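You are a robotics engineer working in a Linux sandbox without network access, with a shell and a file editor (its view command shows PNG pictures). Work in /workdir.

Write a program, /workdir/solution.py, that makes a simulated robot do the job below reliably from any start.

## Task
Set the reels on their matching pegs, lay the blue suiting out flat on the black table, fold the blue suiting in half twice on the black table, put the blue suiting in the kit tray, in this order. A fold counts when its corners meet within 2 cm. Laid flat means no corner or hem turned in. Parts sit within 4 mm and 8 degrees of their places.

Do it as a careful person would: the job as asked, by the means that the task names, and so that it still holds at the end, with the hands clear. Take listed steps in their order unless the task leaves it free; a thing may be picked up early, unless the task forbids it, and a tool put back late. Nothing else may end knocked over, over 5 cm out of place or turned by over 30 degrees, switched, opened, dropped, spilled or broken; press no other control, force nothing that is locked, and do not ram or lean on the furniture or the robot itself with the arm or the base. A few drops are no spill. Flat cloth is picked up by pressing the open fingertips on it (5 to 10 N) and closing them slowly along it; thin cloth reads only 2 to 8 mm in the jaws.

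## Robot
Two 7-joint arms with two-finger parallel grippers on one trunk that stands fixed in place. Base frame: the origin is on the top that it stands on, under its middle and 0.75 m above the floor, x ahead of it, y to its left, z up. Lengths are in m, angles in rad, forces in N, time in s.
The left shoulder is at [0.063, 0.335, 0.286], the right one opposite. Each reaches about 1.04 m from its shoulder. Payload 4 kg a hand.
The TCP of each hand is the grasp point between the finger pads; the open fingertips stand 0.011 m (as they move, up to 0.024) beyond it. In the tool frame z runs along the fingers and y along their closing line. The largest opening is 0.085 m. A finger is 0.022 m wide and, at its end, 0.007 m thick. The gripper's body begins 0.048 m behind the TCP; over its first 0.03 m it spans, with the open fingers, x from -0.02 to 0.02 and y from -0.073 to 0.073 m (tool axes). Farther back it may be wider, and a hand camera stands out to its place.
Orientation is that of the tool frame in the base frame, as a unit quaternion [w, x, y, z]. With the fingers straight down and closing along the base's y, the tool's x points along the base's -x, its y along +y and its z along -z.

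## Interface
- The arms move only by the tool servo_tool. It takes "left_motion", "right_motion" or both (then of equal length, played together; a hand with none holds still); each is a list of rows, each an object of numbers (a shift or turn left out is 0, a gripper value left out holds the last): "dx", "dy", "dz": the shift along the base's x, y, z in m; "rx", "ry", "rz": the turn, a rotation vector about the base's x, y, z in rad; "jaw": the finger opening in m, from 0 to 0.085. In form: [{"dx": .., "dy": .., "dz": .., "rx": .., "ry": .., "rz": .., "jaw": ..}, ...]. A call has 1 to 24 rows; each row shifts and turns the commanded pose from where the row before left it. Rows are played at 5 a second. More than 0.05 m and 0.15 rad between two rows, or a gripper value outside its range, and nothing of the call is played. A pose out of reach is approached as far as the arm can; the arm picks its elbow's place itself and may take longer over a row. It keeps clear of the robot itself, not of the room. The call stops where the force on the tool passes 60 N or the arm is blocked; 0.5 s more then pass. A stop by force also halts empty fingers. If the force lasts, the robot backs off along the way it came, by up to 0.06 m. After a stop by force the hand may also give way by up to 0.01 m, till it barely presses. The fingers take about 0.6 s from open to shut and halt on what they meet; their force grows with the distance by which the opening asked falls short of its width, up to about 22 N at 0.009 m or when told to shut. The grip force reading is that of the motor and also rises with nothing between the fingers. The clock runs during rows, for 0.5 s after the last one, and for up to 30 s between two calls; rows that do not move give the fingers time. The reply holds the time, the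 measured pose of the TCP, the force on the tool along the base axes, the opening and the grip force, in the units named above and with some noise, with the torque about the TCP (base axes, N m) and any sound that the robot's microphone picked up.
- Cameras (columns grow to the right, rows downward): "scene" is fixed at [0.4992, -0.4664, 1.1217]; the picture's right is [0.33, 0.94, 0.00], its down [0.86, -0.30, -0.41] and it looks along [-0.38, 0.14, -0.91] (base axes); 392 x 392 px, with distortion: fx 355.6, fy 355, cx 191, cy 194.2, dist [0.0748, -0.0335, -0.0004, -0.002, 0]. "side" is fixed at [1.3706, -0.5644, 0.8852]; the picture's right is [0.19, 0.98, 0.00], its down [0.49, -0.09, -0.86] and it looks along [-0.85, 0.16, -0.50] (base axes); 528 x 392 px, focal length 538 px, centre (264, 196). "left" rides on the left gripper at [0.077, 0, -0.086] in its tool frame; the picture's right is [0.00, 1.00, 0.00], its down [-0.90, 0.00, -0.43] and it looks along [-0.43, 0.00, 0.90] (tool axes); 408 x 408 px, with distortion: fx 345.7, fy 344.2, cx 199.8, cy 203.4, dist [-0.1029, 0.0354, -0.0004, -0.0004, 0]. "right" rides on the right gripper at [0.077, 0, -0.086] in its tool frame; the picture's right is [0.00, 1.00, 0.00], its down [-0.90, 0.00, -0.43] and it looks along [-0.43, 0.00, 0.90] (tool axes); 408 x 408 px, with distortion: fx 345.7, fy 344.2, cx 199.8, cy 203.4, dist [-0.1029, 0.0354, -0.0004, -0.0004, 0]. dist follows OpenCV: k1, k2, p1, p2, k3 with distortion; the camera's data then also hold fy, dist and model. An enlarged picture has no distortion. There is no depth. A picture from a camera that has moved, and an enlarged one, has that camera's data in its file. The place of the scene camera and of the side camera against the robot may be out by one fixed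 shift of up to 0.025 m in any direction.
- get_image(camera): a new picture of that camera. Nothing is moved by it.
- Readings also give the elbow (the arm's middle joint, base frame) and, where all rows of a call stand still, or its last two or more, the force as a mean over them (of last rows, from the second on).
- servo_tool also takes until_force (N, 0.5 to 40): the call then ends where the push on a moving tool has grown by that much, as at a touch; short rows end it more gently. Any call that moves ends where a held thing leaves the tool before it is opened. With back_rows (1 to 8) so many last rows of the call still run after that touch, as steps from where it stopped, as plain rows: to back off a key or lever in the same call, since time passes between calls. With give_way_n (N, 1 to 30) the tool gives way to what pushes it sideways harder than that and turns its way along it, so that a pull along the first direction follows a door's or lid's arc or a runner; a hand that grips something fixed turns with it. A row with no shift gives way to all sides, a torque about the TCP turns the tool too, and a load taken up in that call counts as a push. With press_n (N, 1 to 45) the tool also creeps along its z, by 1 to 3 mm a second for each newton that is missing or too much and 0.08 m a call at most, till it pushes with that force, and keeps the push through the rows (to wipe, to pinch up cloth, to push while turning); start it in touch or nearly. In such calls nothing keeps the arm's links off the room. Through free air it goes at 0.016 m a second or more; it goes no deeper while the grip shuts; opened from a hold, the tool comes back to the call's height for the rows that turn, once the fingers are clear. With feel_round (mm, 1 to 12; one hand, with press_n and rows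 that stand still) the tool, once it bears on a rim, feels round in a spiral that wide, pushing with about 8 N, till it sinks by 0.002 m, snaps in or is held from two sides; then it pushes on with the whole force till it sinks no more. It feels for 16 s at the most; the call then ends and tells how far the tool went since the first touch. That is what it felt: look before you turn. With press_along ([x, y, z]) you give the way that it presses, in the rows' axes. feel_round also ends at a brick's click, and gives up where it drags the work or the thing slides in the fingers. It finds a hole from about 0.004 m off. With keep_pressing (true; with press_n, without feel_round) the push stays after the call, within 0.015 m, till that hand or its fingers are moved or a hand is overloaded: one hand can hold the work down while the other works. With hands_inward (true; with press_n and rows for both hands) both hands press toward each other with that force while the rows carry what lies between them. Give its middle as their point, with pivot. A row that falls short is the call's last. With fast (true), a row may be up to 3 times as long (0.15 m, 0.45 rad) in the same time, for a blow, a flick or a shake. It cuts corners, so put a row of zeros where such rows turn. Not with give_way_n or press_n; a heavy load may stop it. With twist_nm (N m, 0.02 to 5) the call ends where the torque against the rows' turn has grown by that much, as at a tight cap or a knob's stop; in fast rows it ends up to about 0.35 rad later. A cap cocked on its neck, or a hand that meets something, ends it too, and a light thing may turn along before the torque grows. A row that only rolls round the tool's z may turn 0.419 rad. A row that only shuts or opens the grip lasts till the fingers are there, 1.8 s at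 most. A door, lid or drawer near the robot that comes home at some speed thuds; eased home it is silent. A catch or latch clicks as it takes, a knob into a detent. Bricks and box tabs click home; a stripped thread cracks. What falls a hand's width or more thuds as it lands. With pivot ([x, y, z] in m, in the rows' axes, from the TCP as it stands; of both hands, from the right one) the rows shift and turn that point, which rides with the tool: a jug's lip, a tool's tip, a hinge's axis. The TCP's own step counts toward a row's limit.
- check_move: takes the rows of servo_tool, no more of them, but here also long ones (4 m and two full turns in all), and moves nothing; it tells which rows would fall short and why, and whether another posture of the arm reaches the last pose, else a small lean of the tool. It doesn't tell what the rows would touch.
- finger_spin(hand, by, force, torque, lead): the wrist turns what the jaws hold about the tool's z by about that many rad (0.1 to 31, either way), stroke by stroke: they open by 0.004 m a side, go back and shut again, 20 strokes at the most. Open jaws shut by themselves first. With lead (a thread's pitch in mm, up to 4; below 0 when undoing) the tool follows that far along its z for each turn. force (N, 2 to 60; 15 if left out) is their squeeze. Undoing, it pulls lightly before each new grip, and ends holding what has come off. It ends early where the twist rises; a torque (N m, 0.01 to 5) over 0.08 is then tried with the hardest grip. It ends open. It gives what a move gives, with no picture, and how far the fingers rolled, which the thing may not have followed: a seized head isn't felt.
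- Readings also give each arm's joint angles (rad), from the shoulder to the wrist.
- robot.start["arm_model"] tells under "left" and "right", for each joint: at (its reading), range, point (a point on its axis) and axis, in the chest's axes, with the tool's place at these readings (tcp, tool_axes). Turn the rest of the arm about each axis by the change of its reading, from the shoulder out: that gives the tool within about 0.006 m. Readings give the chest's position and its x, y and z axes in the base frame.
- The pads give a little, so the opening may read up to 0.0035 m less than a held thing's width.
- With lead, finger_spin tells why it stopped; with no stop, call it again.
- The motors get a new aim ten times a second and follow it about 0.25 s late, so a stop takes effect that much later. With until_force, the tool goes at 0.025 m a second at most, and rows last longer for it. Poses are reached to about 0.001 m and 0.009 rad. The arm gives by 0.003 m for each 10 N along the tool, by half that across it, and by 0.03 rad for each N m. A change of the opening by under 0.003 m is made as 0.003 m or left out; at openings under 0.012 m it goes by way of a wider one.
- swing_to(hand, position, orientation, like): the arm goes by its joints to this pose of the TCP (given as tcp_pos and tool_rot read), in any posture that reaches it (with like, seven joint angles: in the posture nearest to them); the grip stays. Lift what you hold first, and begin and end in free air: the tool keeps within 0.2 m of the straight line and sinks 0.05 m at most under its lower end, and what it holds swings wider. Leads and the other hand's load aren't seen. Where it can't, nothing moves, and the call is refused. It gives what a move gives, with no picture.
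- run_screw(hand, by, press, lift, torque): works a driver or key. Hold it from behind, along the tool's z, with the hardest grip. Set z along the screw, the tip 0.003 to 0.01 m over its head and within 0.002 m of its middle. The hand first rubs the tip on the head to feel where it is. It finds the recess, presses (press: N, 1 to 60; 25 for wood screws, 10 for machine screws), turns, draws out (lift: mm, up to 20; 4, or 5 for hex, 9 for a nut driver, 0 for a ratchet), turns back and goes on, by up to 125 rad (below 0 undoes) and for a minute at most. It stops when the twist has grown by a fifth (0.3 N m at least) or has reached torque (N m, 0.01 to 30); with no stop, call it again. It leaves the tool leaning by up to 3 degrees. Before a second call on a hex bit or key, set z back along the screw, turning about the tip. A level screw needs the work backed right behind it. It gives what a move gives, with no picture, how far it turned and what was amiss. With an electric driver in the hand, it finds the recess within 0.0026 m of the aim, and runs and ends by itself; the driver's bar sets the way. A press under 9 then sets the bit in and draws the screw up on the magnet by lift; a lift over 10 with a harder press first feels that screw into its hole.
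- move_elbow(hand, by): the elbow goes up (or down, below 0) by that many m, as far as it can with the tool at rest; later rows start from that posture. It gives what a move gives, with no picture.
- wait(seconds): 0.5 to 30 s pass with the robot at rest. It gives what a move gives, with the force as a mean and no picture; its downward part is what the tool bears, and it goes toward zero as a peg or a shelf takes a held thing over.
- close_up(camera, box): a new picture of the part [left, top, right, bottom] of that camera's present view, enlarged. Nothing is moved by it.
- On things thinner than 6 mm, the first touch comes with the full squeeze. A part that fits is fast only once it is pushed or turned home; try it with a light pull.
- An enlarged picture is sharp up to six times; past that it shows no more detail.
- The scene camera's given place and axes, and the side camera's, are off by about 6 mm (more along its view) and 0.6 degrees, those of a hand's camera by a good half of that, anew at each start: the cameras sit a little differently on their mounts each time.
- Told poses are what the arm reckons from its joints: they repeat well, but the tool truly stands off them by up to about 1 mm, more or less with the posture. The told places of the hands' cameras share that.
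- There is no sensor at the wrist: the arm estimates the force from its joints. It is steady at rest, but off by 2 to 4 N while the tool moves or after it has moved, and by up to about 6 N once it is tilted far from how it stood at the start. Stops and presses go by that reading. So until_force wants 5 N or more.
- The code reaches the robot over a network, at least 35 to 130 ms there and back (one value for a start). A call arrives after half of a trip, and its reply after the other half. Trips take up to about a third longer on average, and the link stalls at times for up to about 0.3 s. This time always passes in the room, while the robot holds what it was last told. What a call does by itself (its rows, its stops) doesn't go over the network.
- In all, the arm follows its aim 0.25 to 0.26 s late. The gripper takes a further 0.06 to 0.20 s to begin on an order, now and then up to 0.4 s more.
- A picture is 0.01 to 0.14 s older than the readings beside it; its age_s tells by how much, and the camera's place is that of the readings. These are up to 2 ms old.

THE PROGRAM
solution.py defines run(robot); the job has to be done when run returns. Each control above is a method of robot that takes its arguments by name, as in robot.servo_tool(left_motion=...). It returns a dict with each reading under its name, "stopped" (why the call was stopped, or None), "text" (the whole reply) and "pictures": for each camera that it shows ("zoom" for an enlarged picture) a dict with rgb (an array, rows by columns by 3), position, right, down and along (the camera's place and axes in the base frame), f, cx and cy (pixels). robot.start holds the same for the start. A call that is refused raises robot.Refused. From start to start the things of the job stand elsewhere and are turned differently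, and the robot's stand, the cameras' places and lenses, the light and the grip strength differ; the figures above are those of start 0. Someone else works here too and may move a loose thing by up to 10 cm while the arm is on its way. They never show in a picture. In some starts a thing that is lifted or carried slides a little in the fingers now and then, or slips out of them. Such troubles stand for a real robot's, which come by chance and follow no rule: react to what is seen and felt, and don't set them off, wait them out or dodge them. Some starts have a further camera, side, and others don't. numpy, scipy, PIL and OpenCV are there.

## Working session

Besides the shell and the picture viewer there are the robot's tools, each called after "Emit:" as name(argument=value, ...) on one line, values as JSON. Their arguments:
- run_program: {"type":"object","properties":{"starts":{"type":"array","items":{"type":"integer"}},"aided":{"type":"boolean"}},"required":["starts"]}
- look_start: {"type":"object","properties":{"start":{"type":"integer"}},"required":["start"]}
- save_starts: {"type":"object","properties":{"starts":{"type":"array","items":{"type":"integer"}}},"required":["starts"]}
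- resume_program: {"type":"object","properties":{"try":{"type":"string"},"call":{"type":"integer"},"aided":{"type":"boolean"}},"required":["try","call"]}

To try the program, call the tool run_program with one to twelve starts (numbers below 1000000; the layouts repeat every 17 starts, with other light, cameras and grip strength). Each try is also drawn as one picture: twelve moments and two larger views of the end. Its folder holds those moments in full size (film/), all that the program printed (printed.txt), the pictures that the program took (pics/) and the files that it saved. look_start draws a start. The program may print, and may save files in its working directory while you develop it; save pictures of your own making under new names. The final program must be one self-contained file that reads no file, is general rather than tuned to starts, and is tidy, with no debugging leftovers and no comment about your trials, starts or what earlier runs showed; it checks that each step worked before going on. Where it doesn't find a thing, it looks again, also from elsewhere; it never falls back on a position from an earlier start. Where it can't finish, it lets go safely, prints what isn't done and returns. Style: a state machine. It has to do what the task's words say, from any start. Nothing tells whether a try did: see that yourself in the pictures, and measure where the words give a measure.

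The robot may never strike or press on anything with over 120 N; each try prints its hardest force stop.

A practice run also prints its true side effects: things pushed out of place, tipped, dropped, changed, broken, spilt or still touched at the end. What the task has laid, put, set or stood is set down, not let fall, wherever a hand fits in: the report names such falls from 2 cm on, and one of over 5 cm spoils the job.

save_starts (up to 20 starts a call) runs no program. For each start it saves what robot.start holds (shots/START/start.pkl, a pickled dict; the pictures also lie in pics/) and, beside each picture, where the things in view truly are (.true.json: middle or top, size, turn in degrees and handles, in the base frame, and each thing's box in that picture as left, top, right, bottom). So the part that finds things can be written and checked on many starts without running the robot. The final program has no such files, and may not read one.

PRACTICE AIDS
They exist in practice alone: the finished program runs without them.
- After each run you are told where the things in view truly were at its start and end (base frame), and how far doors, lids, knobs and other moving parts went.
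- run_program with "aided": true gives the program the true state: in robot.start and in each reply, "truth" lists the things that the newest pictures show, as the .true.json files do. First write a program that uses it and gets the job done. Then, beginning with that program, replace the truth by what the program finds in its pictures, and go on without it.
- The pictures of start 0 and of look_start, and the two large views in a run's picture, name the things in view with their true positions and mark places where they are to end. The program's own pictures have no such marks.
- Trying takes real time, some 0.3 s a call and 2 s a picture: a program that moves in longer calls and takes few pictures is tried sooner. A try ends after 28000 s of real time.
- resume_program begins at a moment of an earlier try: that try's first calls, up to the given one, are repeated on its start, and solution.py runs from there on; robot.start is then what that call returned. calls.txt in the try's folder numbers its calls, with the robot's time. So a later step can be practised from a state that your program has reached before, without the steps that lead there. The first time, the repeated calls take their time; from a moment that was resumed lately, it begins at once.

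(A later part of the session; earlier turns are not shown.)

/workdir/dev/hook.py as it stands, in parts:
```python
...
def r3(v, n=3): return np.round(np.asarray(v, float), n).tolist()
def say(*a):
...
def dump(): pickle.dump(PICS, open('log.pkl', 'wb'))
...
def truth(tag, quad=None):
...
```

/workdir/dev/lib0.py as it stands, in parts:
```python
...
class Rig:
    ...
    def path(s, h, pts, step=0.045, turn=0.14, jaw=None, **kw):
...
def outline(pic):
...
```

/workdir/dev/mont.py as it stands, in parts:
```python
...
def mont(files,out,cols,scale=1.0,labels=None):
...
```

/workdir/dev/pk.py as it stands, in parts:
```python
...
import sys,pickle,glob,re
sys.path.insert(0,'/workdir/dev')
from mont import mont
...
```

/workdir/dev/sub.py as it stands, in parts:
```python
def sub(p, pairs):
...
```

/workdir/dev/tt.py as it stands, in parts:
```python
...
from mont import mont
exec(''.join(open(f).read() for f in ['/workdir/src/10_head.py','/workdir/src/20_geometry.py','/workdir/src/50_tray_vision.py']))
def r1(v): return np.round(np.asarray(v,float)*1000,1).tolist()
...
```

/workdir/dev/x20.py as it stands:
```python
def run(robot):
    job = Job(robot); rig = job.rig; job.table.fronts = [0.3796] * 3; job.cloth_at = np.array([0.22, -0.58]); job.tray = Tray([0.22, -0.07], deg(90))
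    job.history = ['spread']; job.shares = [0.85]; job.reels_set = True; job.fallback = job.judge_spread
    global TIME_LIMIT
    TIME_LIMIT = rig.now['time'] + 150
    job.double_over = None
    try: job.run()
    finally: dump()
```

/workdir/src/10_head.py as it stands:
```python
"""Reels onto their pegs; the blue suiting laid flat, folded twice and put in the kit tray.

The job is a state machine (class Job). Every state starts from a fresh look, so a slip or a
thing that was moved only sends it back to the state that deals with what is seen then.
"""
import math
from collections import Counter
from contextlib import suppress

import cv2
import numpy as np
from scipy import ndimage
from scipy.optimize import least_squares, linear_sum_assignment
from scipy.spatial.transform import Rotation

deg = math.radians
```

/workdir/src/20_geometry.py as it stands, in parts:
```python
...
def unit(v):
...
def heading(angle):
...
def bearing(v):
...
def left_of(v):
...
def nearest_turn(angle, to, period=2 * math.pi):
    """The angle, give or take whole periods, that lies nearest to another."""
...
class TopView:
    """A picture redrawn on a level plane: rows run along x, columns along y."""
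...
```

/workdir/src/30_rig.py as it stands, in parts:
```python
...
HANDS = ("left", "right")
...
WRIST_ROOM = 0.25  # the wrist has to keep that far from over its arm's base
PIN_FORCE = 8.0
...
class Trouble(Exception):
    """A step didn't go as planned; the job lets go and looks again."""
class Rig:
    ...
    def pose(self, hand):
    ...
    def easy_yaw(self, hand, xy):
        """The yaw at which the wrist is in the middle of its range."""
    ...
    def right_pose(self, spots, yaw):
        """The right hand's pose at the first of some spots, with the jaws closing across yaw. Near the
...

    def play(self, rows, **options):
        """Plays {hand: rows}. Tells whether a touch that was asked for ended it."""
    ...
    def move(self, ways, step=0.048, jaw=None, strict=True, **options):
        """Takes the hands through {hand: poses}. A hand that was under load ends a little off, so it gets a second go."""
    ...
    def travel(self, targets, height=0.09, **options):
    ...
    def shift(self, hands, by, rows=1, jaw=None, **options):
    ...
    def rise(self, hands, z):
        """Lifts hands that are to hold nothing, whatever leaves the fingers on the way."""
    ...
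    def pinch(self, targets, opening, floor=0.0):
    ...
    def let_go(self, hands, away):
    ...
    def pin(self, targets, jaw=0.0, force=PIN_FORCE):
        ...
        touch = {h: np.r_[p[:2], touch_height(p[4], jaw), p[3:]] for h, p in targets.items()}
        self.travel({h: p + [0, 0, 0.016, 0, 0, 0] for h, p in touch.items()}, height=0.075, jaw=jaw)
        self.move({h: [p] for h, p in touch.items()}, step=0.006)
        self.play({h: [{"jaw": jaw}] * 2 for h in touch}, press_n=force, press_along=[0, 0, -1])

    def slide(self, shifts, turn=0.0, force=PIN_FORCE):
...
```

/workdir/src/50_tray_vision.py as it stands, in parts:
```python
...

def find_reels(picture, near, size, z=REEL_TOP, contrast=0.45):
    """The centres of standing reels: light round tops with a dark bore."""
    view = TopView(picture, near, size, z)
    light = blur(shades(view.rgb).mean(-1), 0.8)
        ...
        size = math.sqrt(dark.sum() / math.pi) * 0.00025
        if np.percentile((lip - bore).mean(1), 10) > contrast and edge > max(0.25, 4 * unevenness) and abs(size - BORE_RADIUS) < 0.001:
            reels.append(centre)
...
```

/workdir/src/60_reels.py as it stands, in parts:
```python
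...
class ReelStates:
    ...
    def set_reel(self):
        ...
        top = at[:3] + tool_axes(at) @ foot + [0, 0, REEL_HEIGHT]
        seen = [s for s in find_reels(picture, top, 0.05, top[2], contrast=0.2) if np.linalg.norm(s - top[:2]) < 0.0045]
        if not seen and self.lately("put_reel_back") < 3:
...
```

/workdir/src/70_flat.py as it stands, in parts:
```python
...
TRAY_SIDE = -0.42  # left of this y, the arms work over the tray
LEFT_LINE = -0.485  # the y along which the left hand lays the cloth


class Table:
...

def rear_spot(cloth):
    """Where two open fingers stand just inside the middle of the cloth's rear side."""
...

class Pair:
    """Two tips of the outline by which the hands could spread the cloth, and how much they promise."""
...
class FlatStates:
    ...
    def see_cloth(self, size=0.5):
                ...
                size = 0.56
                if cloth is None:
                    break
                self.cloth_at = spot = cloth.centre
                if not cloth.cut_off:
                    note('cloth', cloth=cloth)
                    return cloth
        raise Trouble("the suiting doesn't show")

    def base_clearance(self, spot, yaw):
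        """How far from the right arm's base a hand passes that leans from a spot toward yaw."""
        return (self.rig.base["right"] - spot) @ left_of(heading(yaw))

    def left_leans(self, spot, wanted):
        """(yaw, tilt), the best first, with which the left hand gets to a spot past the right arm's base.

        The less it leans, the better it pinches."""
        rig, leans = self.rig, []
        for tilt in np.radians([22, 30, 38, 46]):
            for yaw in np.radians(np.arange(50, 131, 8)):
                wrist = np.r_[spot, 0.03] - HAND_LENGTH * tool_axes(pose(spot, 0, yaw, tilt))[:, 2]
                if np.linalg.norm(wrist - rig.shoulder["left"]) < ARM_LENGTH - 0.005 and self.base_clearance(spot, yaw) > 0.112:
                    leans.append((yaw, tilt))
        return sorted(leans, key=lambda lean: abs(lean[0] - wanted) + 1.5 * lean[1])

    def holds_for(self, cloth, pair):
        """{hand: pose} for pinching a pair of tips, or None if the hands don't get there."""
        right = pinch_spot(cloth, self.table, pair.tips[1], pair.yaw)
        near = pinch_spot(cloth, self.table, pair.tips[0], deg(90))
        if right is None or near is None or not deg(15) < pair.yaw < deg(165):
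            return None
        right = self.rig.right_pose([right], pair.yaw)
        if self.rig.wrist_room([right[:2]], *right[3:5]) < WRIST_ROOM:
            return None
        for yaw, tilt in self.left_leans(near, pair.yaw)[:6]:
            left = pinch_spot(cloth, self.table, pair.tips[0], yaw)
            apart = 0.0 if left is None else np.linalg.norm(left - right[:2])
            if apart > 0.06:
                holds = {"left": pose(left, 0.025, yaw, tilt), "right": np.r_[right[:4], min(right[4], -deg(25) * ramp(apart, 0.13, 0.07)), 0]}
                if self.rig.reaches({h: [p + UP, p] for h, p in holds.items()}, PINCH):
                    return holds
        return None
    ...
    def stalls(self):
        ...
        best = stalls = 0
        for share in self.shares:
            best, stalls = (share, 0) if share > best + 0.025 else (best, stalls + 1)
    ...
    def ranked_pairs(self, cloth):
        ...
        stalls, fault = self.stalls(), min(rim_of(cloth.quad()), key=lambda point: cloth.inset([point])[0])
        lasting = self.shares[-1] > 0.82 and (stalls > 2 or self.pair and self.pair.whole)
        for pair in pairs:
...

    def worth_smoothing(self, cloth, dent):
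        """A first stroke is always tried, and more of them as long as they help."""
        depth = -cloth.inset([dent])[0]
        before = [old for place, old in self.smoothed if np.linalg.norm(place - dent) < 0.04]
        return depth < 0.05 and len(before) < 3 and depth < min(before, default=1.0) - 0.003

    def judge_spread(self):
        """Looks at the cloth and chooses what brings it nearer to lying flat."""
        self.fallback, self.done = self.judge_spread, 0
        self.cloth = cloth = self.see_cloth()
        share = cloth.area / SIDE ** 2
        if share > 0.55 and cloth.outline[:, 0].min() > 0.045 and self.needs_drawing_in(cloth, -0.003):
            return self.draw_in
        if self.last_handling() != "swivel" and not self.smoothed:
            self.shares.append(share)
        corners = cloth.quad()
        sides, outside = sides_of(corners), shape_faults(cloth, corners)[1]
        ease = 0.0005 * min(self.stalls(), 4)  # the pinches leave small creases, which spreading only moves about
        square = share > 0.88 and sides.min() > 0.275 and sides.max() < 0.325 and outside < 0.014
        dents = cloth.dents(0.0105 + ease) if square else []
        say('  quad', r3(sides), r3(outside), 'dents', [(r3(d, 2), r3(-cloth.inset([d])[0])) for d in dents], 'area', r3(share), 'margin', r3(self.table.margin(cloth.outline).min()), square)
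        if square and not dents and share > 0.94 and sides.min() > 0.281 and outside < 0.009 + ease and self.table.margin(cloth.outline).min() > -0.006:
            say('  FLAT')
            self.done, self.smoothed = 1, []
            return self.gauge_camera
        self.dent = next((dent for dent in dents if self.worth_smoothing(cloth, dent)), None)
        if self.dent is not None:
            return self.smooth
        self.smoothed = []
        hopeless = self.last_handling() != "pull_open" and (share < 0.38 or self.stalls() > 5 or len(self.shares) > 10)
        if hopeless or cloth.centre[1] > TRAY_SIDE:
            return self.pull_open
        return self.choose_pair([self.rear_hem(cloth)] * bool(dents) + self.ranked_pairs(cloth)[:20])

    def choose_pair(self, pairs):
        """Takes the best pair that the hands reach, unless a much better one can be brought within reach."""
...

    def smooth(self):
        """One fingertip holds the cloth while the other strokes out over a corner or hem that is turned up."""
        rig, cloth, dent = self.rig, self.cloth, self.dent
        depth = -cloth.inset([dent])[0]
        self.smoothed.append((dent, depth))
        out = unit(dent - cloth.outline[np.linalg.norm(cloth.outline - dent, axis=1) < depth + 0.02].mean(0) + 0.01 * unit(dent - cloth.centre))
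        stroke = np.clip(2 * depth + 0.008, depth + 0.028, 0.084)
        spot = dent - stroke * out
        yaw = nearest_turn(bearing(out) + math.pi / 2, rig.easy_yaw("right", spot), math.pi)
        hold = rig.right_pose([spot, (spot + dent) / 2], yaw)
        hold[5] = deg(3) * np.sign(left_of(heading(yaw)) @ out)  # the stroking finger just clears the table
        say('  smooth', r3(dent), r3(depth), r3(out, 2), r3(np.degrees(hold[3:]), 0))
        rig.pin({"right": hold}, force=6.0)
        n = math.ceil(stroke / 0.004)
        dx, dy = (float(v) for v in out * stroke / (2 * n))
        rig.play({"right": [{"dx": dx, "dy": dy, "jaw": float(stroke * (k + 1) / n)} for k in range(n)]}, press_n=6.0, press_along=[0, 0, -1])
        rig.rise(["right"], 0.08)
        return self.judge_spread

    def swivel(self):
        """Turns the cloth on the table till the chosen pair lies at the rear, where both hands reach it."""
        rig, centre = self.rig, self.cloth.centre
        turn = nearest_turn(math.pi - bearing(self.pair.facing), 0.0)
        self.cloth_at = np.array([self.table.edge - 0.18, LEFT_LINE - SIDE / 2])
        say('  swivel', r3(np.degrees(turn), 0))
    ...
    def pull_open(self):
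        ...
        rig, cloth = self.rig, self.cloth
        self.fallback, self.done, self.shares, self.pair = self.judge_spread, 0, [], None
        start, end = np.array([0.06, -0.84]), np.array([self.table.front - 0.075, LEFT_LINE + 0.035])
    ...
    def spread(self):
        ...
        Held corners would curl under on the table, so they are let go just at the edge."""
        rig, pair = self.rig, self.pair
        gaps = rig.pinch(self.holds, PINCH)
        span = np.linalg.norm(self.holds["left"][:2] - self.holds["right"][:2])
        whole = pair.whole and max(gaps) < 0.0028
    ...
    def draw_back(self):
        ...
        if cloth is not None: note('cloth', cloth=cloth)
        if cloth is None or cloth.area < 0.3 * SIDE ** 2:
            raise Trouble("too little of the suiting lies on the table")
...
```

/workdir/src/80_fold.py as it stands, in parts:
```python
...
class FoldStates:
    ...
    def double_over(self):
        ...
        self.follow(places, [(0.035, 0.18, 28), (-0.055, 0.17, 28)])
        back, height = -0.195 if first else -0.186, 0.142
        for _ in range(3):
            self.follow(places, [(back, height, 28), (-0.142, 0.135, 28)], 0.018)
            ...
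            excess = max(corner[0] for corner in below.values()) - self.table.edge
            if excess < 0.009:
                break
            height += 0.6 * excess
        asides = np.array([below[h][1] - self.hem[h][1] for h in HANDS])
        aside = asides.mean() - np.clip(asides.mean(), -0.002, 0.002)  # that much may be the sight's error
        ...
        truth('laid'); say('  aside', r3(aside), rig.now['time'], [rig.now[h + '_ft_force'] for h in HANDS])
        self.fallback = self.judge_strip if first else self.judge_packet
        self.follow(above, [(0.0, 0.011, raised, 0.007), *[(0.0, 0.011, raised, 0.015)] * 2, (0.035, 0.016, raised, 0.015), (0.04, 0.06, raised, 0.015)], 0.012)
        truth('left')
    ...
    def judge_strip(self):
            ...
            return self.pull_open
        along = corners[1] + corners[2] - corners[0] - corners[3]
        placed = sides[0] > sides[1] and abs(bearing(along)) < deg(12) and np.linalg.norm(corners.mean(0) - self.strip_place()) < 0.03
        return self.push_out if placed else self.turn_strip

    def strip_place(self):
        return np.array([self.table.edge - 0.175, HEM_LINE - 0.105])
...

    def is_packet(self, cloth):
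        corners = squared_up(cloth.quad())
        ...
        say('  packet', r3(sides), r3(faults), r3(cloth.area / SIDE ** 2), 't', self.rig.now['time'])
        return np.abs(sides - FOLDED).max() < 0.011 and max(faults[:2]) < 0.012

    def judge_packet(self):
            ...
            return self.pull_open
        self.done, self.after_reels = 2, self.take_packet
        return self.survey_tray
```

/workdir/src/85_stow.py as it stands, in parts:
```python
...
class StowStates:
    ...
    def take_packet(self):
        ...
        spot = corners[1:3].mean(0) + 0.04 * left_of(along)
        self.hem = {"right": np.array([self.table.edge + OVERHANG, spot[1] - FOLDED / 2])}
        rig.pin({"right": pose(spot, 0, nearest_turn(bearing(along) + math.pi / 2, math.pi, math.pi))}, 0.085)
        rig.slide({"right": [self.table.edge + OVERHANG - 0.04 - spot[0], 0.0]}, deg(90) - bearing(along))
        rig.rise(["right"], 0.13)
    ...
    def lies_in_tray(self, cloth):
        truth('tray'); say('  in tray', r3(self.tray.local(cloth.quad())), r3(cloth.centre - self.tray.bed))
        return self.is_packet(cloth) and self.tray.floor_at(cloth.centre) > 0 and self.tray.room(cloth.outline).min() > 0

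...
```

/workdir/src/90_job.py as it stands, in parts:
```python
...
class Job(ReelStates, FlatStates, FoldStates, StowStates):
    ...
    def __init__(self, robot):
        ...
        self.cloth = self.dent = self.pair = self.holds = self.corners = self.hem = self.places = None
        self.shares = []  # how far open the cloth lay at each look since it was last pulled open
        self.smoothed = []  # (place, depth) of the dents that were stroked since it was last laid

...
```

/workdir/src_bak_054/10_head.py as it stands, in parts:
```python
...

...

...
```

```bash
cd /workdir; cat > /tmp/ed.py <<'E'
import sys; sys.path.insert(0,'/workdir/dev')
from sub import sub
sub('src/70_flat.py',[
(('def rear_spot(cloth):','class Pair:'),'''def lead_spot(cloth, table, way):
    """Where two open fingers stand on the cloth, just inside the middle of the side that faces a way."""
    ahead, aside = (ticks.ravel() for ticks in np.meshgrid(*[np.arange(-0.2, 0.2, 0.002)] * 2))
    spots = cloth.centre + np.outer(ahead, way) + np.outer(aside, left_of(way))
    inset = np.min([cloth.inset(spots + side * left_of(way)) for side in (-0.035, 0.035)], axis=0)
    unfit = (inset < 0.004) | (table.margin(spots) < 0.06)
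    if unfit.all():
        raise Trouble("too little of the suiting lies on the table")
    return spots[np.argmin(2 * np.abs(aside) - ahead + 10 * np.maximum(0.023 - inset, 0) + 9 * unfit)]


'''),
('''LEFT_LINE = -0.485  # the y along which the left hand lays the cloth
''','''LEFT_LINE = -0.485  # the y along which the left hand lays the cloth
REARWARD = np.array([-1.0, 0.0])
'''),
('for share in self.shares:','for share in self.shares.values():'),
('lasting = self.shares[-1] > 0.82 and','lasting = cloth.area > 0.82 * SIDE ** 2 and'),
(('    def worth_smoothing(self','    def choose_pair('),'''    def worth_smoothing(self, cloth, dent):
        """A first stroke is always tried, and more of them as long as they help."""
        depth = -cloth.inset([dent])[0]
        before = [old for place, old in self.smoothed if np.linalg.norm(cloth.centre + place - dent) < 0.04]
        return self.last_handling() != "swivel" and depth < 0.05 and len(before) < 3 and depth < min(before, default=1.0) - 0.003

    def judge_spread(self):
        """Looks at the cloth and chooses what brings it nearer to lying flat."""
        self.fallback, self.done = self.judge_spread, 0
        self.cloth = cloth = self.see_cloth()
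        share, on_bare_table = cloth.area / SIDE ** 2, cloth.centre[1] < TRAY_SIDE
        if share > 0.55 and cloth.outline[:, 0].min() > 0.045 and self.needs_drawing_in(cloth, -0.003):
            return self.draw_in
        self.shares.setdefault(self.lately("spread"), share)
        corners = squared_up(cloth.quad())
        sides, outside = sides_of(corners), shape_faults(cloth, corners)[1]
        ease = 0.0005 * min(self.stalls(), 4)  # the pinches leave small creases, which spreading only moves about
        square = share > 0.88 and sides.min() > 0.275 and sides.max() < 0.325 and outside < 0.014
        dents = cloth.dents(0.0105 + ease) if square else []
        flat = square and not dents and share > 0.94 and sides.min() > 0.281 and outside < 0.009 + ease
        say('  quad', r3(sides), r3(outside), 'dents', [(r3(d, 2), r3(-cloth.inset([d])[0])) for d in dents], 'area', r3(share), 'margin', r3(self.table.margin(cloth.outline).min()), square)
        if flat and self.table.margin(cloth.outline).min() > -0.006 and abs(bearing(corners[2] - corners[1]) - deg(90)) < deg(18):
            self.done = 1
            if corners[2, 1] > LEFT_LINE + 0.005: say('  FLAT')
            return self.gauge_camera if corners[2, 1] > LEFT_LINE + 0.005 else self.moving_aside(LEFT_LINE + 0.025 - corners[2, 1])
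        self.dent = next((dent for dent in dents if self.worth_smoothing(cloth, dent)), None)
        if self.dent is not None:
            return self.smooth
        if not on_bare_table or self.last_handling() != "pull_open" and (share < 0.38 or self.stalls() > 5 or len(self.shares) > 10):
            return self.pull_open
        if share > 0.55 and cloth.outline[:, 1].max() < LEFT_LINE - 0.025 and self.lately("move_aside", 2) == 0:
            return self.moving_aside(LEFT_LINE - cloth.outline[:, 1].max())
        return self.choose_pair([self.rear_hem(cloth)] * bool(dents) + self.ranked_pairs(cloth)[:20])

'''),
(('    def smooth(self):','    def swivel('),'''    def smooth(self):
        """One fingertip holds the cloth while the other strokes out over a corner or hem that is turned up.

        The hand has to stand upright for that, which it can't near its arm's base."""
        rig, cloth, dent = self.rig, self.cloth, self.dent
        depth = -cloth.inset([dent])[0]
        out = unit(dent - cloth.outline[np.linalg.norm(cloth.outline - dent, axis=1) < depth + 0.02].mean(0) + 0.01 * unit(dent - cloth.centre))
        stroke = np.clip(2 * depth + 0.008, depth + 0.028, 0.084)
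        spot = dent - stroke * out
        room = min(rig.room_to_left(place, WRIST_ROOM) for place in (spot, (spot + dent) / 2))
        if room < 0 and self.lately("move_aside", 3) == 0:
            return self.moving_aside(room - 0.012)
        self.smoothed.append((dent - cloth.centre, depth))
        yaw = nearest_turn(bearing(out) + math.pi / 2, rig.easy_yaw("right", spot), math.pi)
        hold = pose(spot, 0, yaw, 0.0, deg(3) * np.sign(left_of(heading(yaw)) @ out))  # the stroking finger just clears the table
        say('  smooth', r3(dent), r3(depth), r3(out, 2), r3(np.degrees(hold[3:]), 0))
        rig.pin({"right": hold})
        jaws = np.linspace(0, stroke, math.ceil(stroke / 0.004) + 1)
        rows = [{**dict(zip(("dx", "dy"), (out * (b - a) / 2).tolist())), "dz": finger_reach(b) - finger_reach(a), "jaw": b} for a, b in zip(jaws.tolist(), jaws[1:].tolist())]
        rig.play({"right": rows}, press_n=PIN_FORCE, press_along=[0, 0, -1])
        rig.rise(["right"], 0.08)
        return self.judge_spread

'''),
('self.fallback, self.done, self.shares, self.pair = self.judge_spread, 0, [], None','self.fallback, self.done, self.shares, self.smoothed, self.pair = self.judge_spread, 0, {}, [], None'),
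('''        rig, pair = self.rig, self.pair
        gaps = rig.pinch(self.holds, PINCH)
''','''        rig, pair, self.smoothed = self.rig, self.pair, []
        gaps = rig.pinch(self.holds, PINCH)
'''),
(('        if cloth is None or cloth.area < 0.3 * SIDE ** 2:',None),'''        if cloth is None:
            raise Trouble("too little of the suiting lies on the table")
        rear = lead_spot(cloth, self.table, REARWARD)[0]
        corners = [i for i in cloth.tips if cloth.corner[i] > 0.5 and cloth.outline[i, 0] < rear + 0.02]
        if len(corners) == 2 and np.ptp(cloth.outline[corners, 1]) > SIDE - 0.02:
            by = np.array([self.table.front - 0.01 - SIDE, LEFT_LINE + 0.015]) - cloth.outline[corners].max(0)
        else:
            by = REARWARD * max(cloth.outline[:, 0].min() + SIDE + 0.012 * (cloth.area > 0.5 * SIDE ** 2) - self.table.front, 0.03)
        by = self.pin_lead(cloth, REARWARD, by)
        say('  back', r3(by))
        rig.shift(HANDS, [0.035, 0, 0], rows=3)
        rig.let_go(["left"], (0.0, 0.0))
        rig.slide({"right": by - [0.035, 0]})
        rig.rise(["right"], 0.08)
        self.cloth_at = cloth.centre + by
        return self.judge_spread

    def pin_lead(self, cloth, way, by):
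        """Pins the side of the cloth that faces a way, to be drawn by a shift. Tells that shift, bent to pass the arm's base."""
        spot = lead_spot(cloth, self.table, way)
        by = by + [0.0, min(self.rig.room_to_left(spot + by, 0.19), 0.0)]
        self.rig.pin({"right": self.rig.right_pose([spot, spot + by], nearest_turn(bearing(way), deg(45), math.pi))}, 0.07)
        return by

    def drag(self, by):
        by = self.pin_lead(self.cloth, unit(by), by)
        self.rig.slide({"right": by})
        self.rig.rise(["right"], 0.08)
        self.cloth_at = self.cloth.centre + by
        return self.fallback

    def needs_drawing_in(self, cloth, overhang):
        return cloth.outline[:, 0].max() > self.table.edge + overhang and self.lately("draw_in", 7) < 2

    def draw_in(self):
        """Draws cloth that stands over the table's edge back onto the table."""
        over = self.cloth.outline[:, 0].max() - self.table.edge
        say('  draw in', r3(over))
        return self.drag(REARWARD * (0.016 + over + 0.5 * max(over, 0)))  # what droops looks shorter than it is

    def moving_aside(self, leftward):
        self.leftward = leftward
        return self.move_aside

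    def move_aside(self):
        """Draws the cloth along the table's edge, to where a hand can work on it."""
        say('  aside by', r3(self.leftward))
        return self.drag(np.array([0.0, self.leftward]))
'''),
])
sub('src/30_rig.py',[
('''    def play(self, rows, **options):''','''    def room_to_left(self, spot, distance):
        """How much further left a spot could lie and still be that far from the right arm's base."""
        x, y = spot - self.base["right"]
        return -y - math.sqrt(max(distance ** 2 - x ** 2, 0.0))

    def play(self, rows, **options):'''),
('''        self.travel({h: p + [0, 0, 0.016, 0, 0, 0] for h, p in touch.items()}, height=0.075, jaw=jaw)
        self.move({h: [p] for h, p in touch.items()}, step=0.006)
''','''        self.travel({h: p + [0, 0, 0.016, 0, 0, 0] for h, p in touch.items()}, height=0.075, jaw=jaw, strict=False)
        self.move({h: [p] for h, p in touch.items()}, step=0.006)
'''),
])
sub('src/80_fold.py',[
('''        back, height = -0.195 if first else -0.186, 0.142
''','''        back, height = (-0.195, 0.149) if first else (-0.186, 0.144)
'''),
('''            if excess < 0.009:
                break
            height += 0.6 * excess
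''','''            if excess < 0.003:
                break
            height += 0.6 * excess + 0.003
'''),
('''        self.fallback = self.judge_strip if first else self.judge_packet
''','''        self.fallback, self.creased = self.judge_strip if first else self.judge_packet, False
'''),
('''        along = corners[1] + corners[2] - corners[0] - corners[3]
''','''        if not self.creased:
            return self.crease
        along = corners[1] + corners[2] - corners[0] - corners[3]
'''),
('''    def strip_place(self):''','''    def crease(self):
        """Pats the new fold flat from end to end, so that it can't roll while the cloth hangs."""
        rig, (start, end) = self.rig, squared_up(self.cloth.quad())[[3, 0]]
        along, inward = unit(end - start), left_of(unit(end - start))
        for spot in np.linspace(start + 0.024 * along, end - 0.024 * along, math.ceil(np.linalg.norm(end - start) / 0.065)):
            pat = rig.right_pose([spot], bearing(inward))
            pat[:2] += (0.003 + finger_reach(0.0) * math.sin(pat[4])) * inward
            rig.pin({"right": pat}, 0.022, 10.0)
            rig.rise(["right"], 0.07)
            truth('pat')
        self.creased = True
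        return self.fallback

    def strip_place(self):'''),
('''    def is_packet(self, cloth):''','''    def is_packet(self, cloth, slack=0.011):'''),
('''        return np.abs(sides - FOLDED).max() < 0.011 and max(faults[:2]) < 0.012
''','''        return np.abs(sides - FOLDED).max() < slack and max(faults[:2]) < slack + 0.001
'''),
('''        self.done, self.after_reels = 2, self.take_packet
''','''        if not self.creased:
            return self.crease
        self.done, self.after_reels = 2, self.take_packet
'''),
])
sub('src/85_stow.py',[
('return self.is_packet(cloth) and','return self.is_packet(cloth, 0.02) and'),
('''        self.hem = {"right": np.array([self.table.edge + OVERHANG, spot[1] - FOLDED / 2])}
''','''        self.hem = {"right": np.array([self.table.edge + OVERHANG + 0.002, spot[1] - FOLDED / 2])}
'''),
('[self.table.edge + OVERHANG - 0.04 - spot[0], 0.0]','[self.hem["right"][0] - 0.04 - spot[0], 0.0]'),
])
sub('src/90_job.py',[
('''        self.shares = []  # how far open the cloth lay at each look since it was last pulled open
''','''        self.creased, self.leftward = False, 0.0
        self.shares = {}  # how far open the cloth lay after each spread since it was last pulled open
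'''),
('(place, depth) of the dents','(place on the cloth, depth) of the dents'),
])
sub('src/50_tray_vision.py',[
('''def find_reels(picture, near, size, z=REEL_TOP, contrast=0.45):
    """The centres of standing reels: light round tops with a dark bore."""
''','''def find_reels(picture, near, size, z=REEL_TOP, shaded=False):
    """The centres of standing reels: light round tops with a dark bore. A top in the hand's shade is dull and patchy."""
    contrast, evenness = (0.2, 0.0) if shaded else (0.45, 4.0)
'''),
('max(0.25, 4 * unevenness)','max(0.25, evenness * unevenness)'),
])
sub('src/60_reels.py',[('contrast=0.2)','shaded=True)')])
E
python3 /tmp/ed.py; sed -i 's/job.shares = \[0.85\]/job.shares = {0: 0.85}/' dev/x20.py
cat > dev/x21.py <<'E'
def run(robot):
    job = Job(robot); rig = job.rig; job.table.fronts = [0.3796] * 3; job.table.felt = 0.3796; job.cloth_at = np.array([0.3, -0.57]); job.tray = Tray([0.22, -0.07], deg(90))
    job.history = ['spread']; job.reels_set = True; job.fallback = job.judge_strip
    global TIME_LIMIT
    TIME_LIMIT = rig.now['time'] + 190
    job.survey_tray = None
    try: job.run()
    finally: dump()
E
bash dev/b.sh dev/hook.py dev/x21.py; sed -n 60,70p runs/050_start305/calls.txt | cut -c1-150
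```

```text
1743 solution.py
60 134.2 s get_image
61 134.3 s get_image
62 135.7 s servo_tool
63 138.8 s servo_tool
64 141.4 s servo_tool
65 146.2 s servo_tool
66 151.5 s servo_tool
67 152.3 s servo_tool
68 152.3 s close_up
69 157.9 s servo_tool
70 159.5 s servo_tool
```

Emit:
resume_program(try="050_start305", call=68, aided=true)

```text
start 305: the program ran to its end; ended at 270 s after 71 calls; force stops 0; side effects: none; picture: runs/063_start305/film.png
truly, at the start (base frame, m): kit tray middle [0.234, -0.107, 0.02], turned 1.0 degrees; cream thread reel middle [0.286, -0.176, 0.031], turned 1.0 degrees; teal thread reel middle [0.18, -0.17, 0.031], turned 1.0 degrees; orange thread reel middle [0.192, -0.088, 0.031], turned 1.0 degrees; purple thread reel middle [0.29, -0.094, 0.031], turned 1.0 degrees; blue suiting middle [0.037, -0.708, 0.012], its own corners [[-0.043, -0.736, 0.0], [-0.028, -0.631, 0.0], [0.005, -0.647, 0.034], [0.156, -0.796, 0.0]], 35% lying open; black table top [-0.057, -0.129, 0.0], turned 90.0 degrees; kit tray top [0.235, -0.137, 0.005], turned 1.0 degrees
truly, at the end (base frame, m): kit tray middle [0.234, -0.107, 0.02], turned 1.0 degrees; cream thread reel middle [0.286, -0.176, 0.031], turned 1.0 degrees; teal thread reel middle [0.18, -0.17, 0.031], turned 1.0 degrees; orange thread reel middle [0.192, -0.088, 0.031], turned 1.0 degrees; purple thread reel middle [0.29, -0.094, 0.031], turned 1.0 degrees; blue suiting middle [0.289, -0.497, 0.002], its own corners [[0.36, -0.565, 0.0], [0.357, -0.566, 0.001], [0.362, -0.568, 0.001], [0.359, -0.56, 0.002]], 27% lying open; black table top [-0.057, -0.129, 0.0], turned 90.0 degrees; kit tray top [0.235, -0.137, 0.005], turned 1.0 degrees
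not done: put it in the tray
```

```bash
cd /workdir; cut -c1-200 runs/063_start305/log.txt; cat dev/pk.py dev/tc.py
```

```text
look 1 open 0.5 top 0.013 [[368, -709, 1], [369, -709, 0], [371, -416, 0], [363, -419, 1]]
   T strip [[368, -709, 1], [369, -709, 0], [371, -416, 0], [363, -419, 1]] open 0.5 top 0.013 R [1, 0, -1] L [8, 3, -1]
  strip [0.142, 0.29, 0.148, 0.299] [0.003, 0.002, 0.002] 0.489
   T pat [[368, -709, 1], [369, -709, 0], [370, -415, 0], [362, -418, 1]] open 0.51 top 0.013 
   T pat [[368, -709, 1], [369, -709, 0], [370, -415, 0], [361, -418, 1]] open 0.51 top 0.013 
   T pat [[368, -708, 1], [368, -708, 0], [370, -415, 0], [361, -418, 1]] open 0.51 top 0.011 
   T pat [[368, -708, 1], [368, -708, 0], [370, -415, 0], [361, -418, 1]] open 0.51 top 0.012 
   T pat [[368, -708, 1], [368, -708, 0], [370, -415, 0], [361, -418, 1]] open 0.51 top 0.012 
look 2 open 0.51 top 0.012 [[368, -708, 1], [368, -708, 0], [370, -415, 0], [361, -418, 1]]
   T strip [[368, -708, 1], [368, -708, 0], [370, -415, 0], [361, -418, 1]] open 0.51 top 0.012 R [0, 0, -1] L [9, 3, -1]
  strip [0.142, 0.29, 0.149, 0.298] [0.004, 0.003, 0.001] 0.492
look 3 open 0.51 top 0.012 [[61, -604, 1], [61, -605, 0], [358, -594, 0], [354, -586, 1]]
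   T strip [[61, -604, 1], [61, -605, 0], [358, -594, 0], [354, -586, 1]] open 0.51 top 0.012 R [0, -1, -1] L [4, -8, -1]
  strip [0.293, 0.146, 0.293, 0.142] [0.004, 0.003, 0.001] 0.483
   T pushed [[112, -575, 1], [113, -576, 0], [399, -569, -20], [399, -561, -17]] open 0.5 top 0.012 
  hem {'left': [398.0, -420.0], 'right': [403.0, -573.0]}
   T open [[112, -575, 1], [113, -576, 0], [399, -569, -20], [399, -561, -17]] open 0.5 top 0.012 
   T gripped [[113, -575, 1], [113, -576, 0], [407, -567, 7], [405, -559, 8]] open 0.5 top 0.012 
  gaps [0.0017, 0.0017] [[4.3, 0.5, 2.5], [-0.9, -2.0, 5.3]] 222.1
   T hang [[428, -561, 15], [437, -562, 17], [432, -566, 302], [430, -558, 301]] open 0.07 top 0.304 R [9, -1, 2] L [2, -8, 1]
   T back [[356, -565, 0], [353, -566, 1], [256, -566, 149], [253, -558, 149]] open 0.25 top 0.151 
  hem {'left': [353.0, -419.0], 'right': [358.0, -569.0]}
   T look [[356, -565, 0], [353, -566, 1], [336, -567, 61], [334, -559, 59]] open 0.25 top 0.061 rel [[11, -1, -30], [8, -2, -29], [-9, -3, 31], [-11, 5, 29]] max 64
   T laid [[360, -565, 0], [358, -566, 1], [353, -567, 26], [351, -559, 25]] open 0.26 top 0.027 rel [[4, -1, -13], [2, -2, -12], [-2, -3, 13], [-4, 5, 12]] max 27
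  aside 0.001 237.7 [[3.5, -0.6, 0.4], [-2.0, 1.6, 1.0]]
   T left [[360, -565, 0], [358, -566, 1], [362, -567, 1], [359, -560, 2]] open 0.27 top 0.013 rel [[0, 0, -1], [-2, -2, 0], [2, -2, 0], [-1, 4, 1]] max 7
look 8 open 0.27 top 0.013 [[360, -565, 0], [358, -566, 1], [362, -567, 1], [359, -560, 2]]
   T packet [[360, -565, 0], [358, -566, 1], [362, -567, 1], [359, -560, 2]] open 0.27 top 0.013 rel [[0, 0, -1], [-2, -2, 0], [2, -2, 0], [-1, 4, 1]] max 7
  packet [0.147, 0.146, 0.148, 0.148] [0.003, 0.002, 0.002] 0.249 t 251.2
   T pat [[360, -565, 0], [357, -566, 1], [362, -568, 1], [359, -560, 2]] open 0.27 top 0.013 rel [[0, 0, -1], [-2, -1, 0], [2, -3, 0], [0, 5, 1]] max 8
   T pat [[360, -565, 0], [357, -566, 1], [362, -568, 1], [359, -560, 2]] open 0.27 top 0.013 rel [[0, 0, -1], [-2, -1, 0], [2, -3, 0], [0, 5, 1]] max 8
   T pat [[360, -565, 0], [357, -566, 1], [362, -568, 1], [359, -560, 2]] open 0.27 top 0.013 rel [[0, 0, -1], [-2, -1, 0], [2, -3, 0], [0, 5, 1]] max 8
look 9 open 0.27 top 0.013 [[360, -565, 0], [357, -566, 1], [362, -568, 1], [359, -560, 2]]
   T packet [[360, -565, 0], [357, -566, 1], [362, -568, 1], [359, -560, 2]] open 0.27 top 0.013 rel [[0, 0, -1], [-2, -1, 0], [2, -3, 0], [0, 5, 1]] max 8
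  packet [0.147, 0.147, 0.148, 0.147] [0.003, 0.001, 0.002] 0.249 t 269.9
# usage: pk.py run : the packet on the table, at the hem look, and in the tray
import sys,pickle,glob,re
sys.path.insert(0,'/workdir/dev')
from mont import mont
exec(''.join(open(f).read() for f in sorted(glob.glob('/workdir/src/*.py'))))
ims=[];lab=[]
def tv(e,z,size=0.24,mask=True):
    t=[t for t in e['truth'] if t['name']=='blue suiting'][0]
    v=TopView(e['pic'],t['centre'] if 'centre' in t else t['middle'],size,z,0.001)
    im=np.ascontiguousarray((255*(np.clip(v.rgb/np.percentile(v.rgb,99),0,1))**0.8).astype(np.uint8)[...,::-1])
    for c in t['own_corners']: cv2.drawMarker(im,tuple(int(a) for a in ((np.array(c[:2])-v.origin)/v.step)[::-1]),(255,0,255),cv2.MARKER_CROSS,5,1)
    return im
for s in sys.argv[2].split(','):
    r='/workdir/runs/%s_start%s'%(sys.argv[1],s)
    L=pickle.load(open(r+'/log.pkl','rb')); T=open(r+'/log.txt').read().split('\n')
    i=[i for i,l in enumerate(T) if l.startswith('  packet')][0]
    k=int([m for m in T[:i] if m.startswith('look')][-1].split()[1])
    ims.append(tv(L[k],0.002)); lab.append(s+' table')
    ims.append(cv2.resize(np.ascontiguousarray(L[k+4]['pic']['rgb'][...,::-1]),(240,240),interpolation=cv2.INTER_AREA)); lab.append('hem')
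    for j in (5,6,7): ims.append(tv(L[k+j],0.006)); lab.append('tray')
    if k+8<len(L): ims.append(tv(L[k+8],0.006)); lab.append('next')
    else: ims.append(np.zeros((240,240,3),np.uint8)); lab.append('')
mont(ims,'/workdir/view/a.png',6,1.0,lab)
# usage: tc.py cols scale runprefix [starts] : cloth looks of a run with holds, one row per start
import sys,glob,pickle,os
sys.path.insert(0,'/workdir/dev')
from mont import mont
exec(''.join(open(f).read() for f in ['/workdir/src/10_head.py','/workdir/src/20_geometry.py']))
def draw(e,centre=None,size=0.5,step=0.002):
    c=e.get('cloth')
    v=TopView(e['pic'],(c['centre'] if c else [0.2,-0.6]) if centre is None else centre,size,0.002,step)
    im=np.ascontiguousarray((255*(np.clip(v.rgb,0,255)/255)**0.7).astype(np.uint8)[...,::-1])
    px=lambda p:tuple(int(round(a)) for a in ((np.array(p[:2])-v.origin)/v.step)[::-1])
    if c:
        for p,h in zip(c['outline'],np.abs(c['hem'])): cv2.circle(im,px(p),0,(0,int(255*h),int(255*(1-h))),-1)
        for i in c['tips']: cv2.putText(im,'%d'%(9.99*c['corner'][i]),px(c['outline'][i]+0.014*unit(c['outline'][i]-c['centre'])+[0.007,-0.007]),0,0.4,(0,255,255),1)
    for t in e['truth'] or []:
        if t.get('name')=='blue suiting':
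            for p in t['own_corners']: cv2.drawMarker(im,px(p),(255,0,255),cv2.MARKER_CROSS,7,1)
    for h,p in (e.get('holds') or {}).items():
        d=left_of(heading(p[3]))*0.02; cv2.line(im,px(p[:2]-d),px(p[:2]+d),(0,160,255) if h=='left' else (255,255,255),2)
    return im
if __name__=='__main__':
    cols=int(sys.argv[1]); ims=[];lab=[]
    pre=sys.argv[3] if sys.argv[3]!='L' else sorted(os.listdir('/workdir/runs'))[-1][:3]
    for r in sorted(glob.glob('/workdir/runs/'+pre+'*'),key=lambda r:int(r.split('start')[-1])):
        s=r.split('start')[-1]
        if len(sys.argv)>4 and s not in sys.argv[4].split(','): continue
        if not os.path.exists(r+'/log.pkl'): continue
        for k,e in enumerate(pickle.load(open(r+'/log.pkl','rb'))):
            if 'cloth' in e: ims.append(draw(e)); lab.append('%s.%d'%(s,k))
        while len(ims)%cols and not os.environ.get('PACK'): ims.append(np.zeros((8,8,3),np.uint8)); lab.append('')
    mont(ims,'/workdir/view/a.png',cols,float(sys.argv[2]),lab)
```

```bash
cd /workdir; cat > /tmp/v.py <<'E'
import sys,pickle
sys.path.insert(0,'/workdir/dev')
from tc import *
L=pickle.load(open('/workdir/runs/063_start305/log.pkl','rb'))
ims=[]
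for k in (1,2,8,9):
    e=L[k]; v=TopView(e['pic'],e['cloth']['centre'],0.34 if k<5 else 0.2,0.002,0.0007 if k<5 else 0.00041)
    ims.append(np.ascontiguousarray((255*(np.clip(v.rgb/np.percentile(v.rgb,99),0,1))**0.9).astype(np.uint8)[...,::-1]))
mont(ims,'/workdir/view/a.png',2,1.0,['1','2','8','9'])
E
python3 /tmp/v.py; ls runs/063_start305/film | head -20; sed -n 69,100p runs/063_start305/calls.txt | cut -c1-100 | tr '\n' ';'
```

```text
00_0s.png
01_24s.png
02_41s.png
03_57s.png
04_78s.png
05_97s.png
06_116s.png
07_141s.png
08_168s.png
09_198s.png
10_234s.png
11_270s.png
69 153.9 s servo_tool;70 154.1 s get_image;71 154.2 s close_up;72 157.9 s servo_tool;73 159.1 s servo_tool;74 160.1 s servo_tool;75 161.1 s servo_tool;76 162.7 s servo_tool;77 163.8 s servo_tool;78 164.8 s servo_tool;79 165.8 s servo_tool;80 167.3 s servo_tool;81 168.5 s servo_tool;82 169.4 s servo_tool;83 170.4 s servo_tool;84 172.0 s servo_tool;85 173.1 s servo_tool;86 174.1 s servo_tool;87 175.2 s servo_tool;88 176.8 s servo_tool;89 177.9 s servo_tool;90 179.1 s servo_tool;91 180.2 s servo_tool;92 182.8 s servo_tool;93 182.8 s close_up;94 186.7 s servo_tool;95 187.8 s servo_tool;96 188.8 s servo_tool;97 194.0 s servo_tool;98 195.1 s servo_tool;99 197.9 s servo_tool;100 198.0 s close_up;
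```

View /workdir/view/a.png

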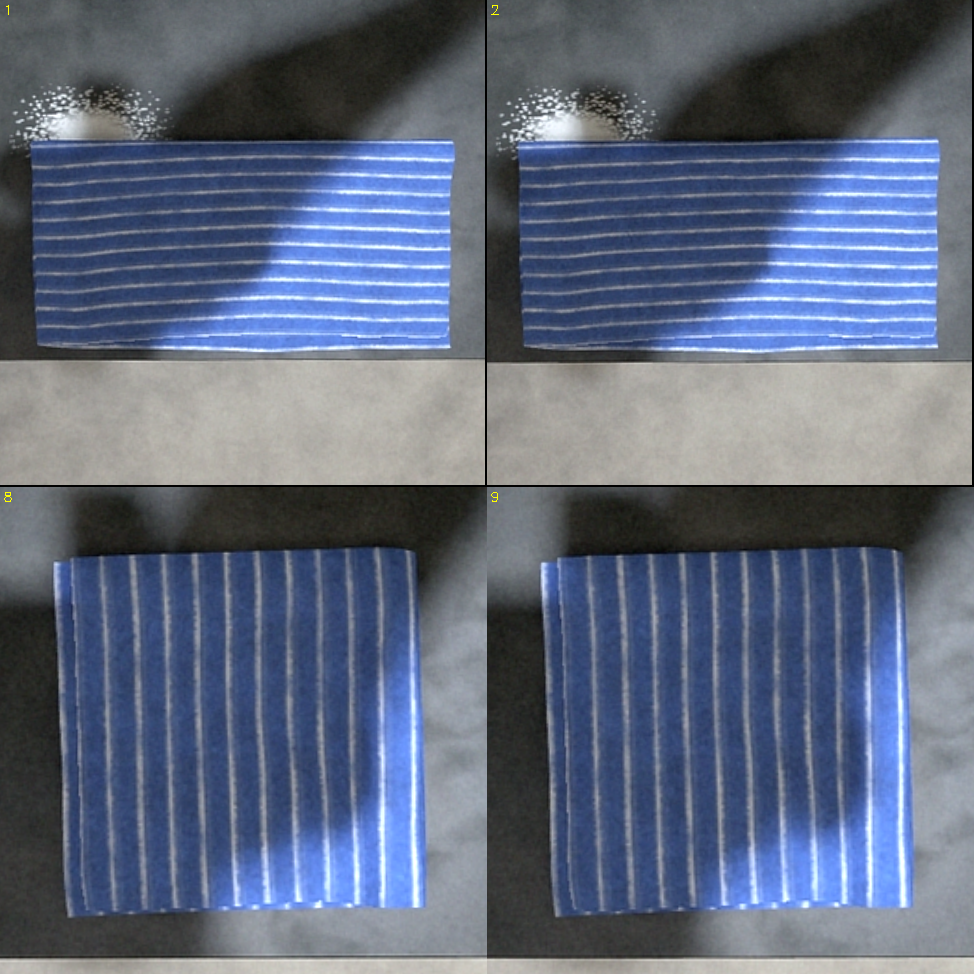

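```bash
cd /workdir; for s in 559 552 561; do echo == $s; awk '/^  packet/{p++} p==1' runs/062_start$s/log.txt | cut -c1-175 | head -12; done; python3 dev/pk.py 062 556,559,552,561
```

```text
== 559
  packet [0.148, 0.151, 0.151, 0.149] [0.007, 0.002, 0.006] 0.256 t 430.3
   T pushed [[401, -567, -1], [390, -579, -1], [394, -572, 0], [396, -574, -1]] open 0.27 top 0.017 rel [[6, 6, 0], [-5, -6, 0], [-1, 1, 1], [1, -1, 0]] max 16
  hem {'right': [401.0, -578.0]}
   T open [[401, -567, -1], [390, -579, -1], [394, -572, 0], [396, -574, -1]] open 0.27 top 0.017 rel [[6, 6, 0], [-5, -6, 0], [-1, 1, 1], [1, -1, 0]] max 16
   T gripped [[402, -567, -1], [392, -579, -1], [395, -571, 0], [397, -573, -1]] open 0.27 top 0.017 rel [[6, 6, 0], [-4, -6, 0], [-2, 2, 1], [0, 0, 0]] max 15
  gaps [0.0024] [[-0.5, 0.4, 10.7]] 475.8
   T hang [[312, -561, 222], [332, -553, 205], [306, -566, 215], [315, -561, 210]] open 0.1 top 0.229 rel [[-4, -1, 9], [16, 7, -8], [-10, -6, 2], [-1, -1, -3]] max 30
   T carried [[174, -161, 176], [190, -153, 161], [168, -168, 170], [176, -160, 165]] open 0.1 top 0.183 rel [[-3, 0, 8], [13, 8, -7], [-9, -8, 2], [-1, 0, -3]] max 28
   T laid [[309, -131, 8], [271, -102, 5], [301, -144, 12], [301, -144, 7]] open 0.23 top 0.037 rel [[14, -1, 0], [-24, 28, -3], [6, -14, 4], [6, -14, -1]] max 52
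  force [1.8, 0.0, 2.2]
   T left [[310, -135, 5], [271, -102, 5], [299, -147, 6], [301, -147, 5]] open 0.24 top 0.035 rel [[15, -2, 0], [-24, 31, 0], [4, -14, 1], [6, -14, 0]] max 54
   T tray [[310, -135, 5], [271, -102, 5], [299, -147, 6], [301, -147, 5]] open 0.24 top 0.035 rel [[15, -2, 0], [-24, 31, 0], [4, -14, 1], [6, -14, 0]] max 54
== 552
  packet [0.155, 0.143, 0.15, 0.146] [0.005, 0.002, 0.003] 0.252 t 343.0
   T pushed [[401, -587, -1], [391, -597, -1], [392, -594, 0], [393, -594, 0]] open 0.28 top 0.013 rel [[7, 6, 0], [-3, -4, 0], [-2, -1, 0], [-1, -1, 0]] max 14
  hem {'right': [399.0, -597.0]}
   T open [[401, -587, -1], [391, -597, -1], [392, -594, 0], [393, -594, 0]] open 0.28 top 0.013 rel [[7, 6, 0], [-3, -4, 0], [-2, -1, 0], [-1, -1, 0]] max 14
   T gripped [[403, -586, 0], [392, -596, -1], [394, -594, 0], [395, -593, 0]] open 0.27 top 0.013 rel [[7, 6, 0], [-4, -4, -1], [-2, -2, 0], [-1, -1, 0]] max 14
  gaps [0.0023] [[-2.7, -0.4, 5.5]] 387.9
   T hang [[308, -583, 224], [304, -593, 212], [304, -589, 216], [305, -589, 216]] open 0.09 top 0.231 rel [[3, 6, 7], [-1, -4, -5], [-1, 0, -1], [0, 0, -1]] max 16
   T carried [[146, -99, 175], [139, -108, 163], [140, -104, 168], [141, -104, 167]] open 0.09 top 0.183 rel [[4, 5, 7], [-2, -4, -5], [-2, 0, 0], [0, 0, -1]] max 16
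   T laid [[278, -137, 15], [269, -142, 5], [266, -143, 10], [269, -141, 9]] open 0.23 top 0.035 rel [[8, 4, 5], [-2, -1, -5], [-4, -2, 0], [-2, 0, -1]] max 14
  force [-3.8, 0.5, 2.5]
   T left [[282, -137, 6], [269, -143, 5], [267, -144, 6], [270, -143, 6]] open 0.24 top 0.033 rel [[10, 5, 0], [-3, -1, -1], [-5, -2, 0], [-2, -1, 0]] max 16
   T tray [[282, -137, 6], [269, -143, 5], [267, -144, 6], [270, -143, 6]] open 0.24 top 0.033 rel [[10, 5, 0], [-3, -1, -1], [-5, -2, 0], [-2, -1, 0]] max 16
== 561
  packet [0.153, 0.149, 0.148, 0.144] [0.008, 0.001, 0.001] 0.251 t 530.7
   T pushed [[396, -587, 1], [389, -598, 0], [391, -590, 2], [391, -594, 1]] open 0.27 top 0.014 rel [[4, 5, 0], [-3, -6, -1], [-1, 2, 1], [-1, -2, 0]] max 13
  hem {'right': [393.0, -598.0]}
   T open [[396, -587, 1], [389, -598, 0], [391, -590, 2], [391, -594, 1]] open 0.27 top 0.014 rel [[4, 5, 0], [-3, -6, -1], [-1, 2, 1], [-1, -2, 0]] max 13
   T gripped [[399, -586, 1], [392, -597, 0], [394, -590, 2], [394, -593, 1]] open 0.27 top 0.015 rel [[4, 6, 0], [-3, -6, -1], [-1, 2, 1], [-1, -2, 0]] max 13
  gaps [0.002] [[-0.9, 0.6, 10.3]] 575.9
   T hang [[306, -583, 220], [332, -572, 207], [301, -586, 217], [304, -590, 217]] open 0.09 top 0.226 rel [[-5, 0, 5], [21, 11, -8], [-10, -3, 2], [-7, -7, 2]] max 35
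   T carried [[119, -138, 174], [147, -123, 160], [115, -140, 170], [118, -144, 171]] open 0.09 top 0.181 rel [[-6, -2, 5], [22, 13, -9], [-10, -4, 1], [-7, -8, 2]] max 37
   T laid [[258, -145, 11], [251, -154, 5], [247, -152, 10], [251, -155, 11]] open 0.23 top 0.029 rel [[6, 6, 2], [-1, -2, -4], [-5, 0, 1], [-1, -4, 2]] max 13
  force [-0.3, 0.5, 3.1]
   T left [[261, -146, 5], [252, -154, 5], [247, -152, 7], [253, -155, 6]] open 0.24 top 0.028 rel [[8, 6, -1], [-1, -2, -1], [-6, 0, 1], [0, -3, 0]] max 15
   T tray [[261, -146, 5], [252, -154, 5], [247, -152, 7], [253, -155, 6]] open 0.24 top 0.028 rel [[8, 6, -1], [-1, -2, -1], [-6, 0, 1], [0, -3, 0]] max 15
```

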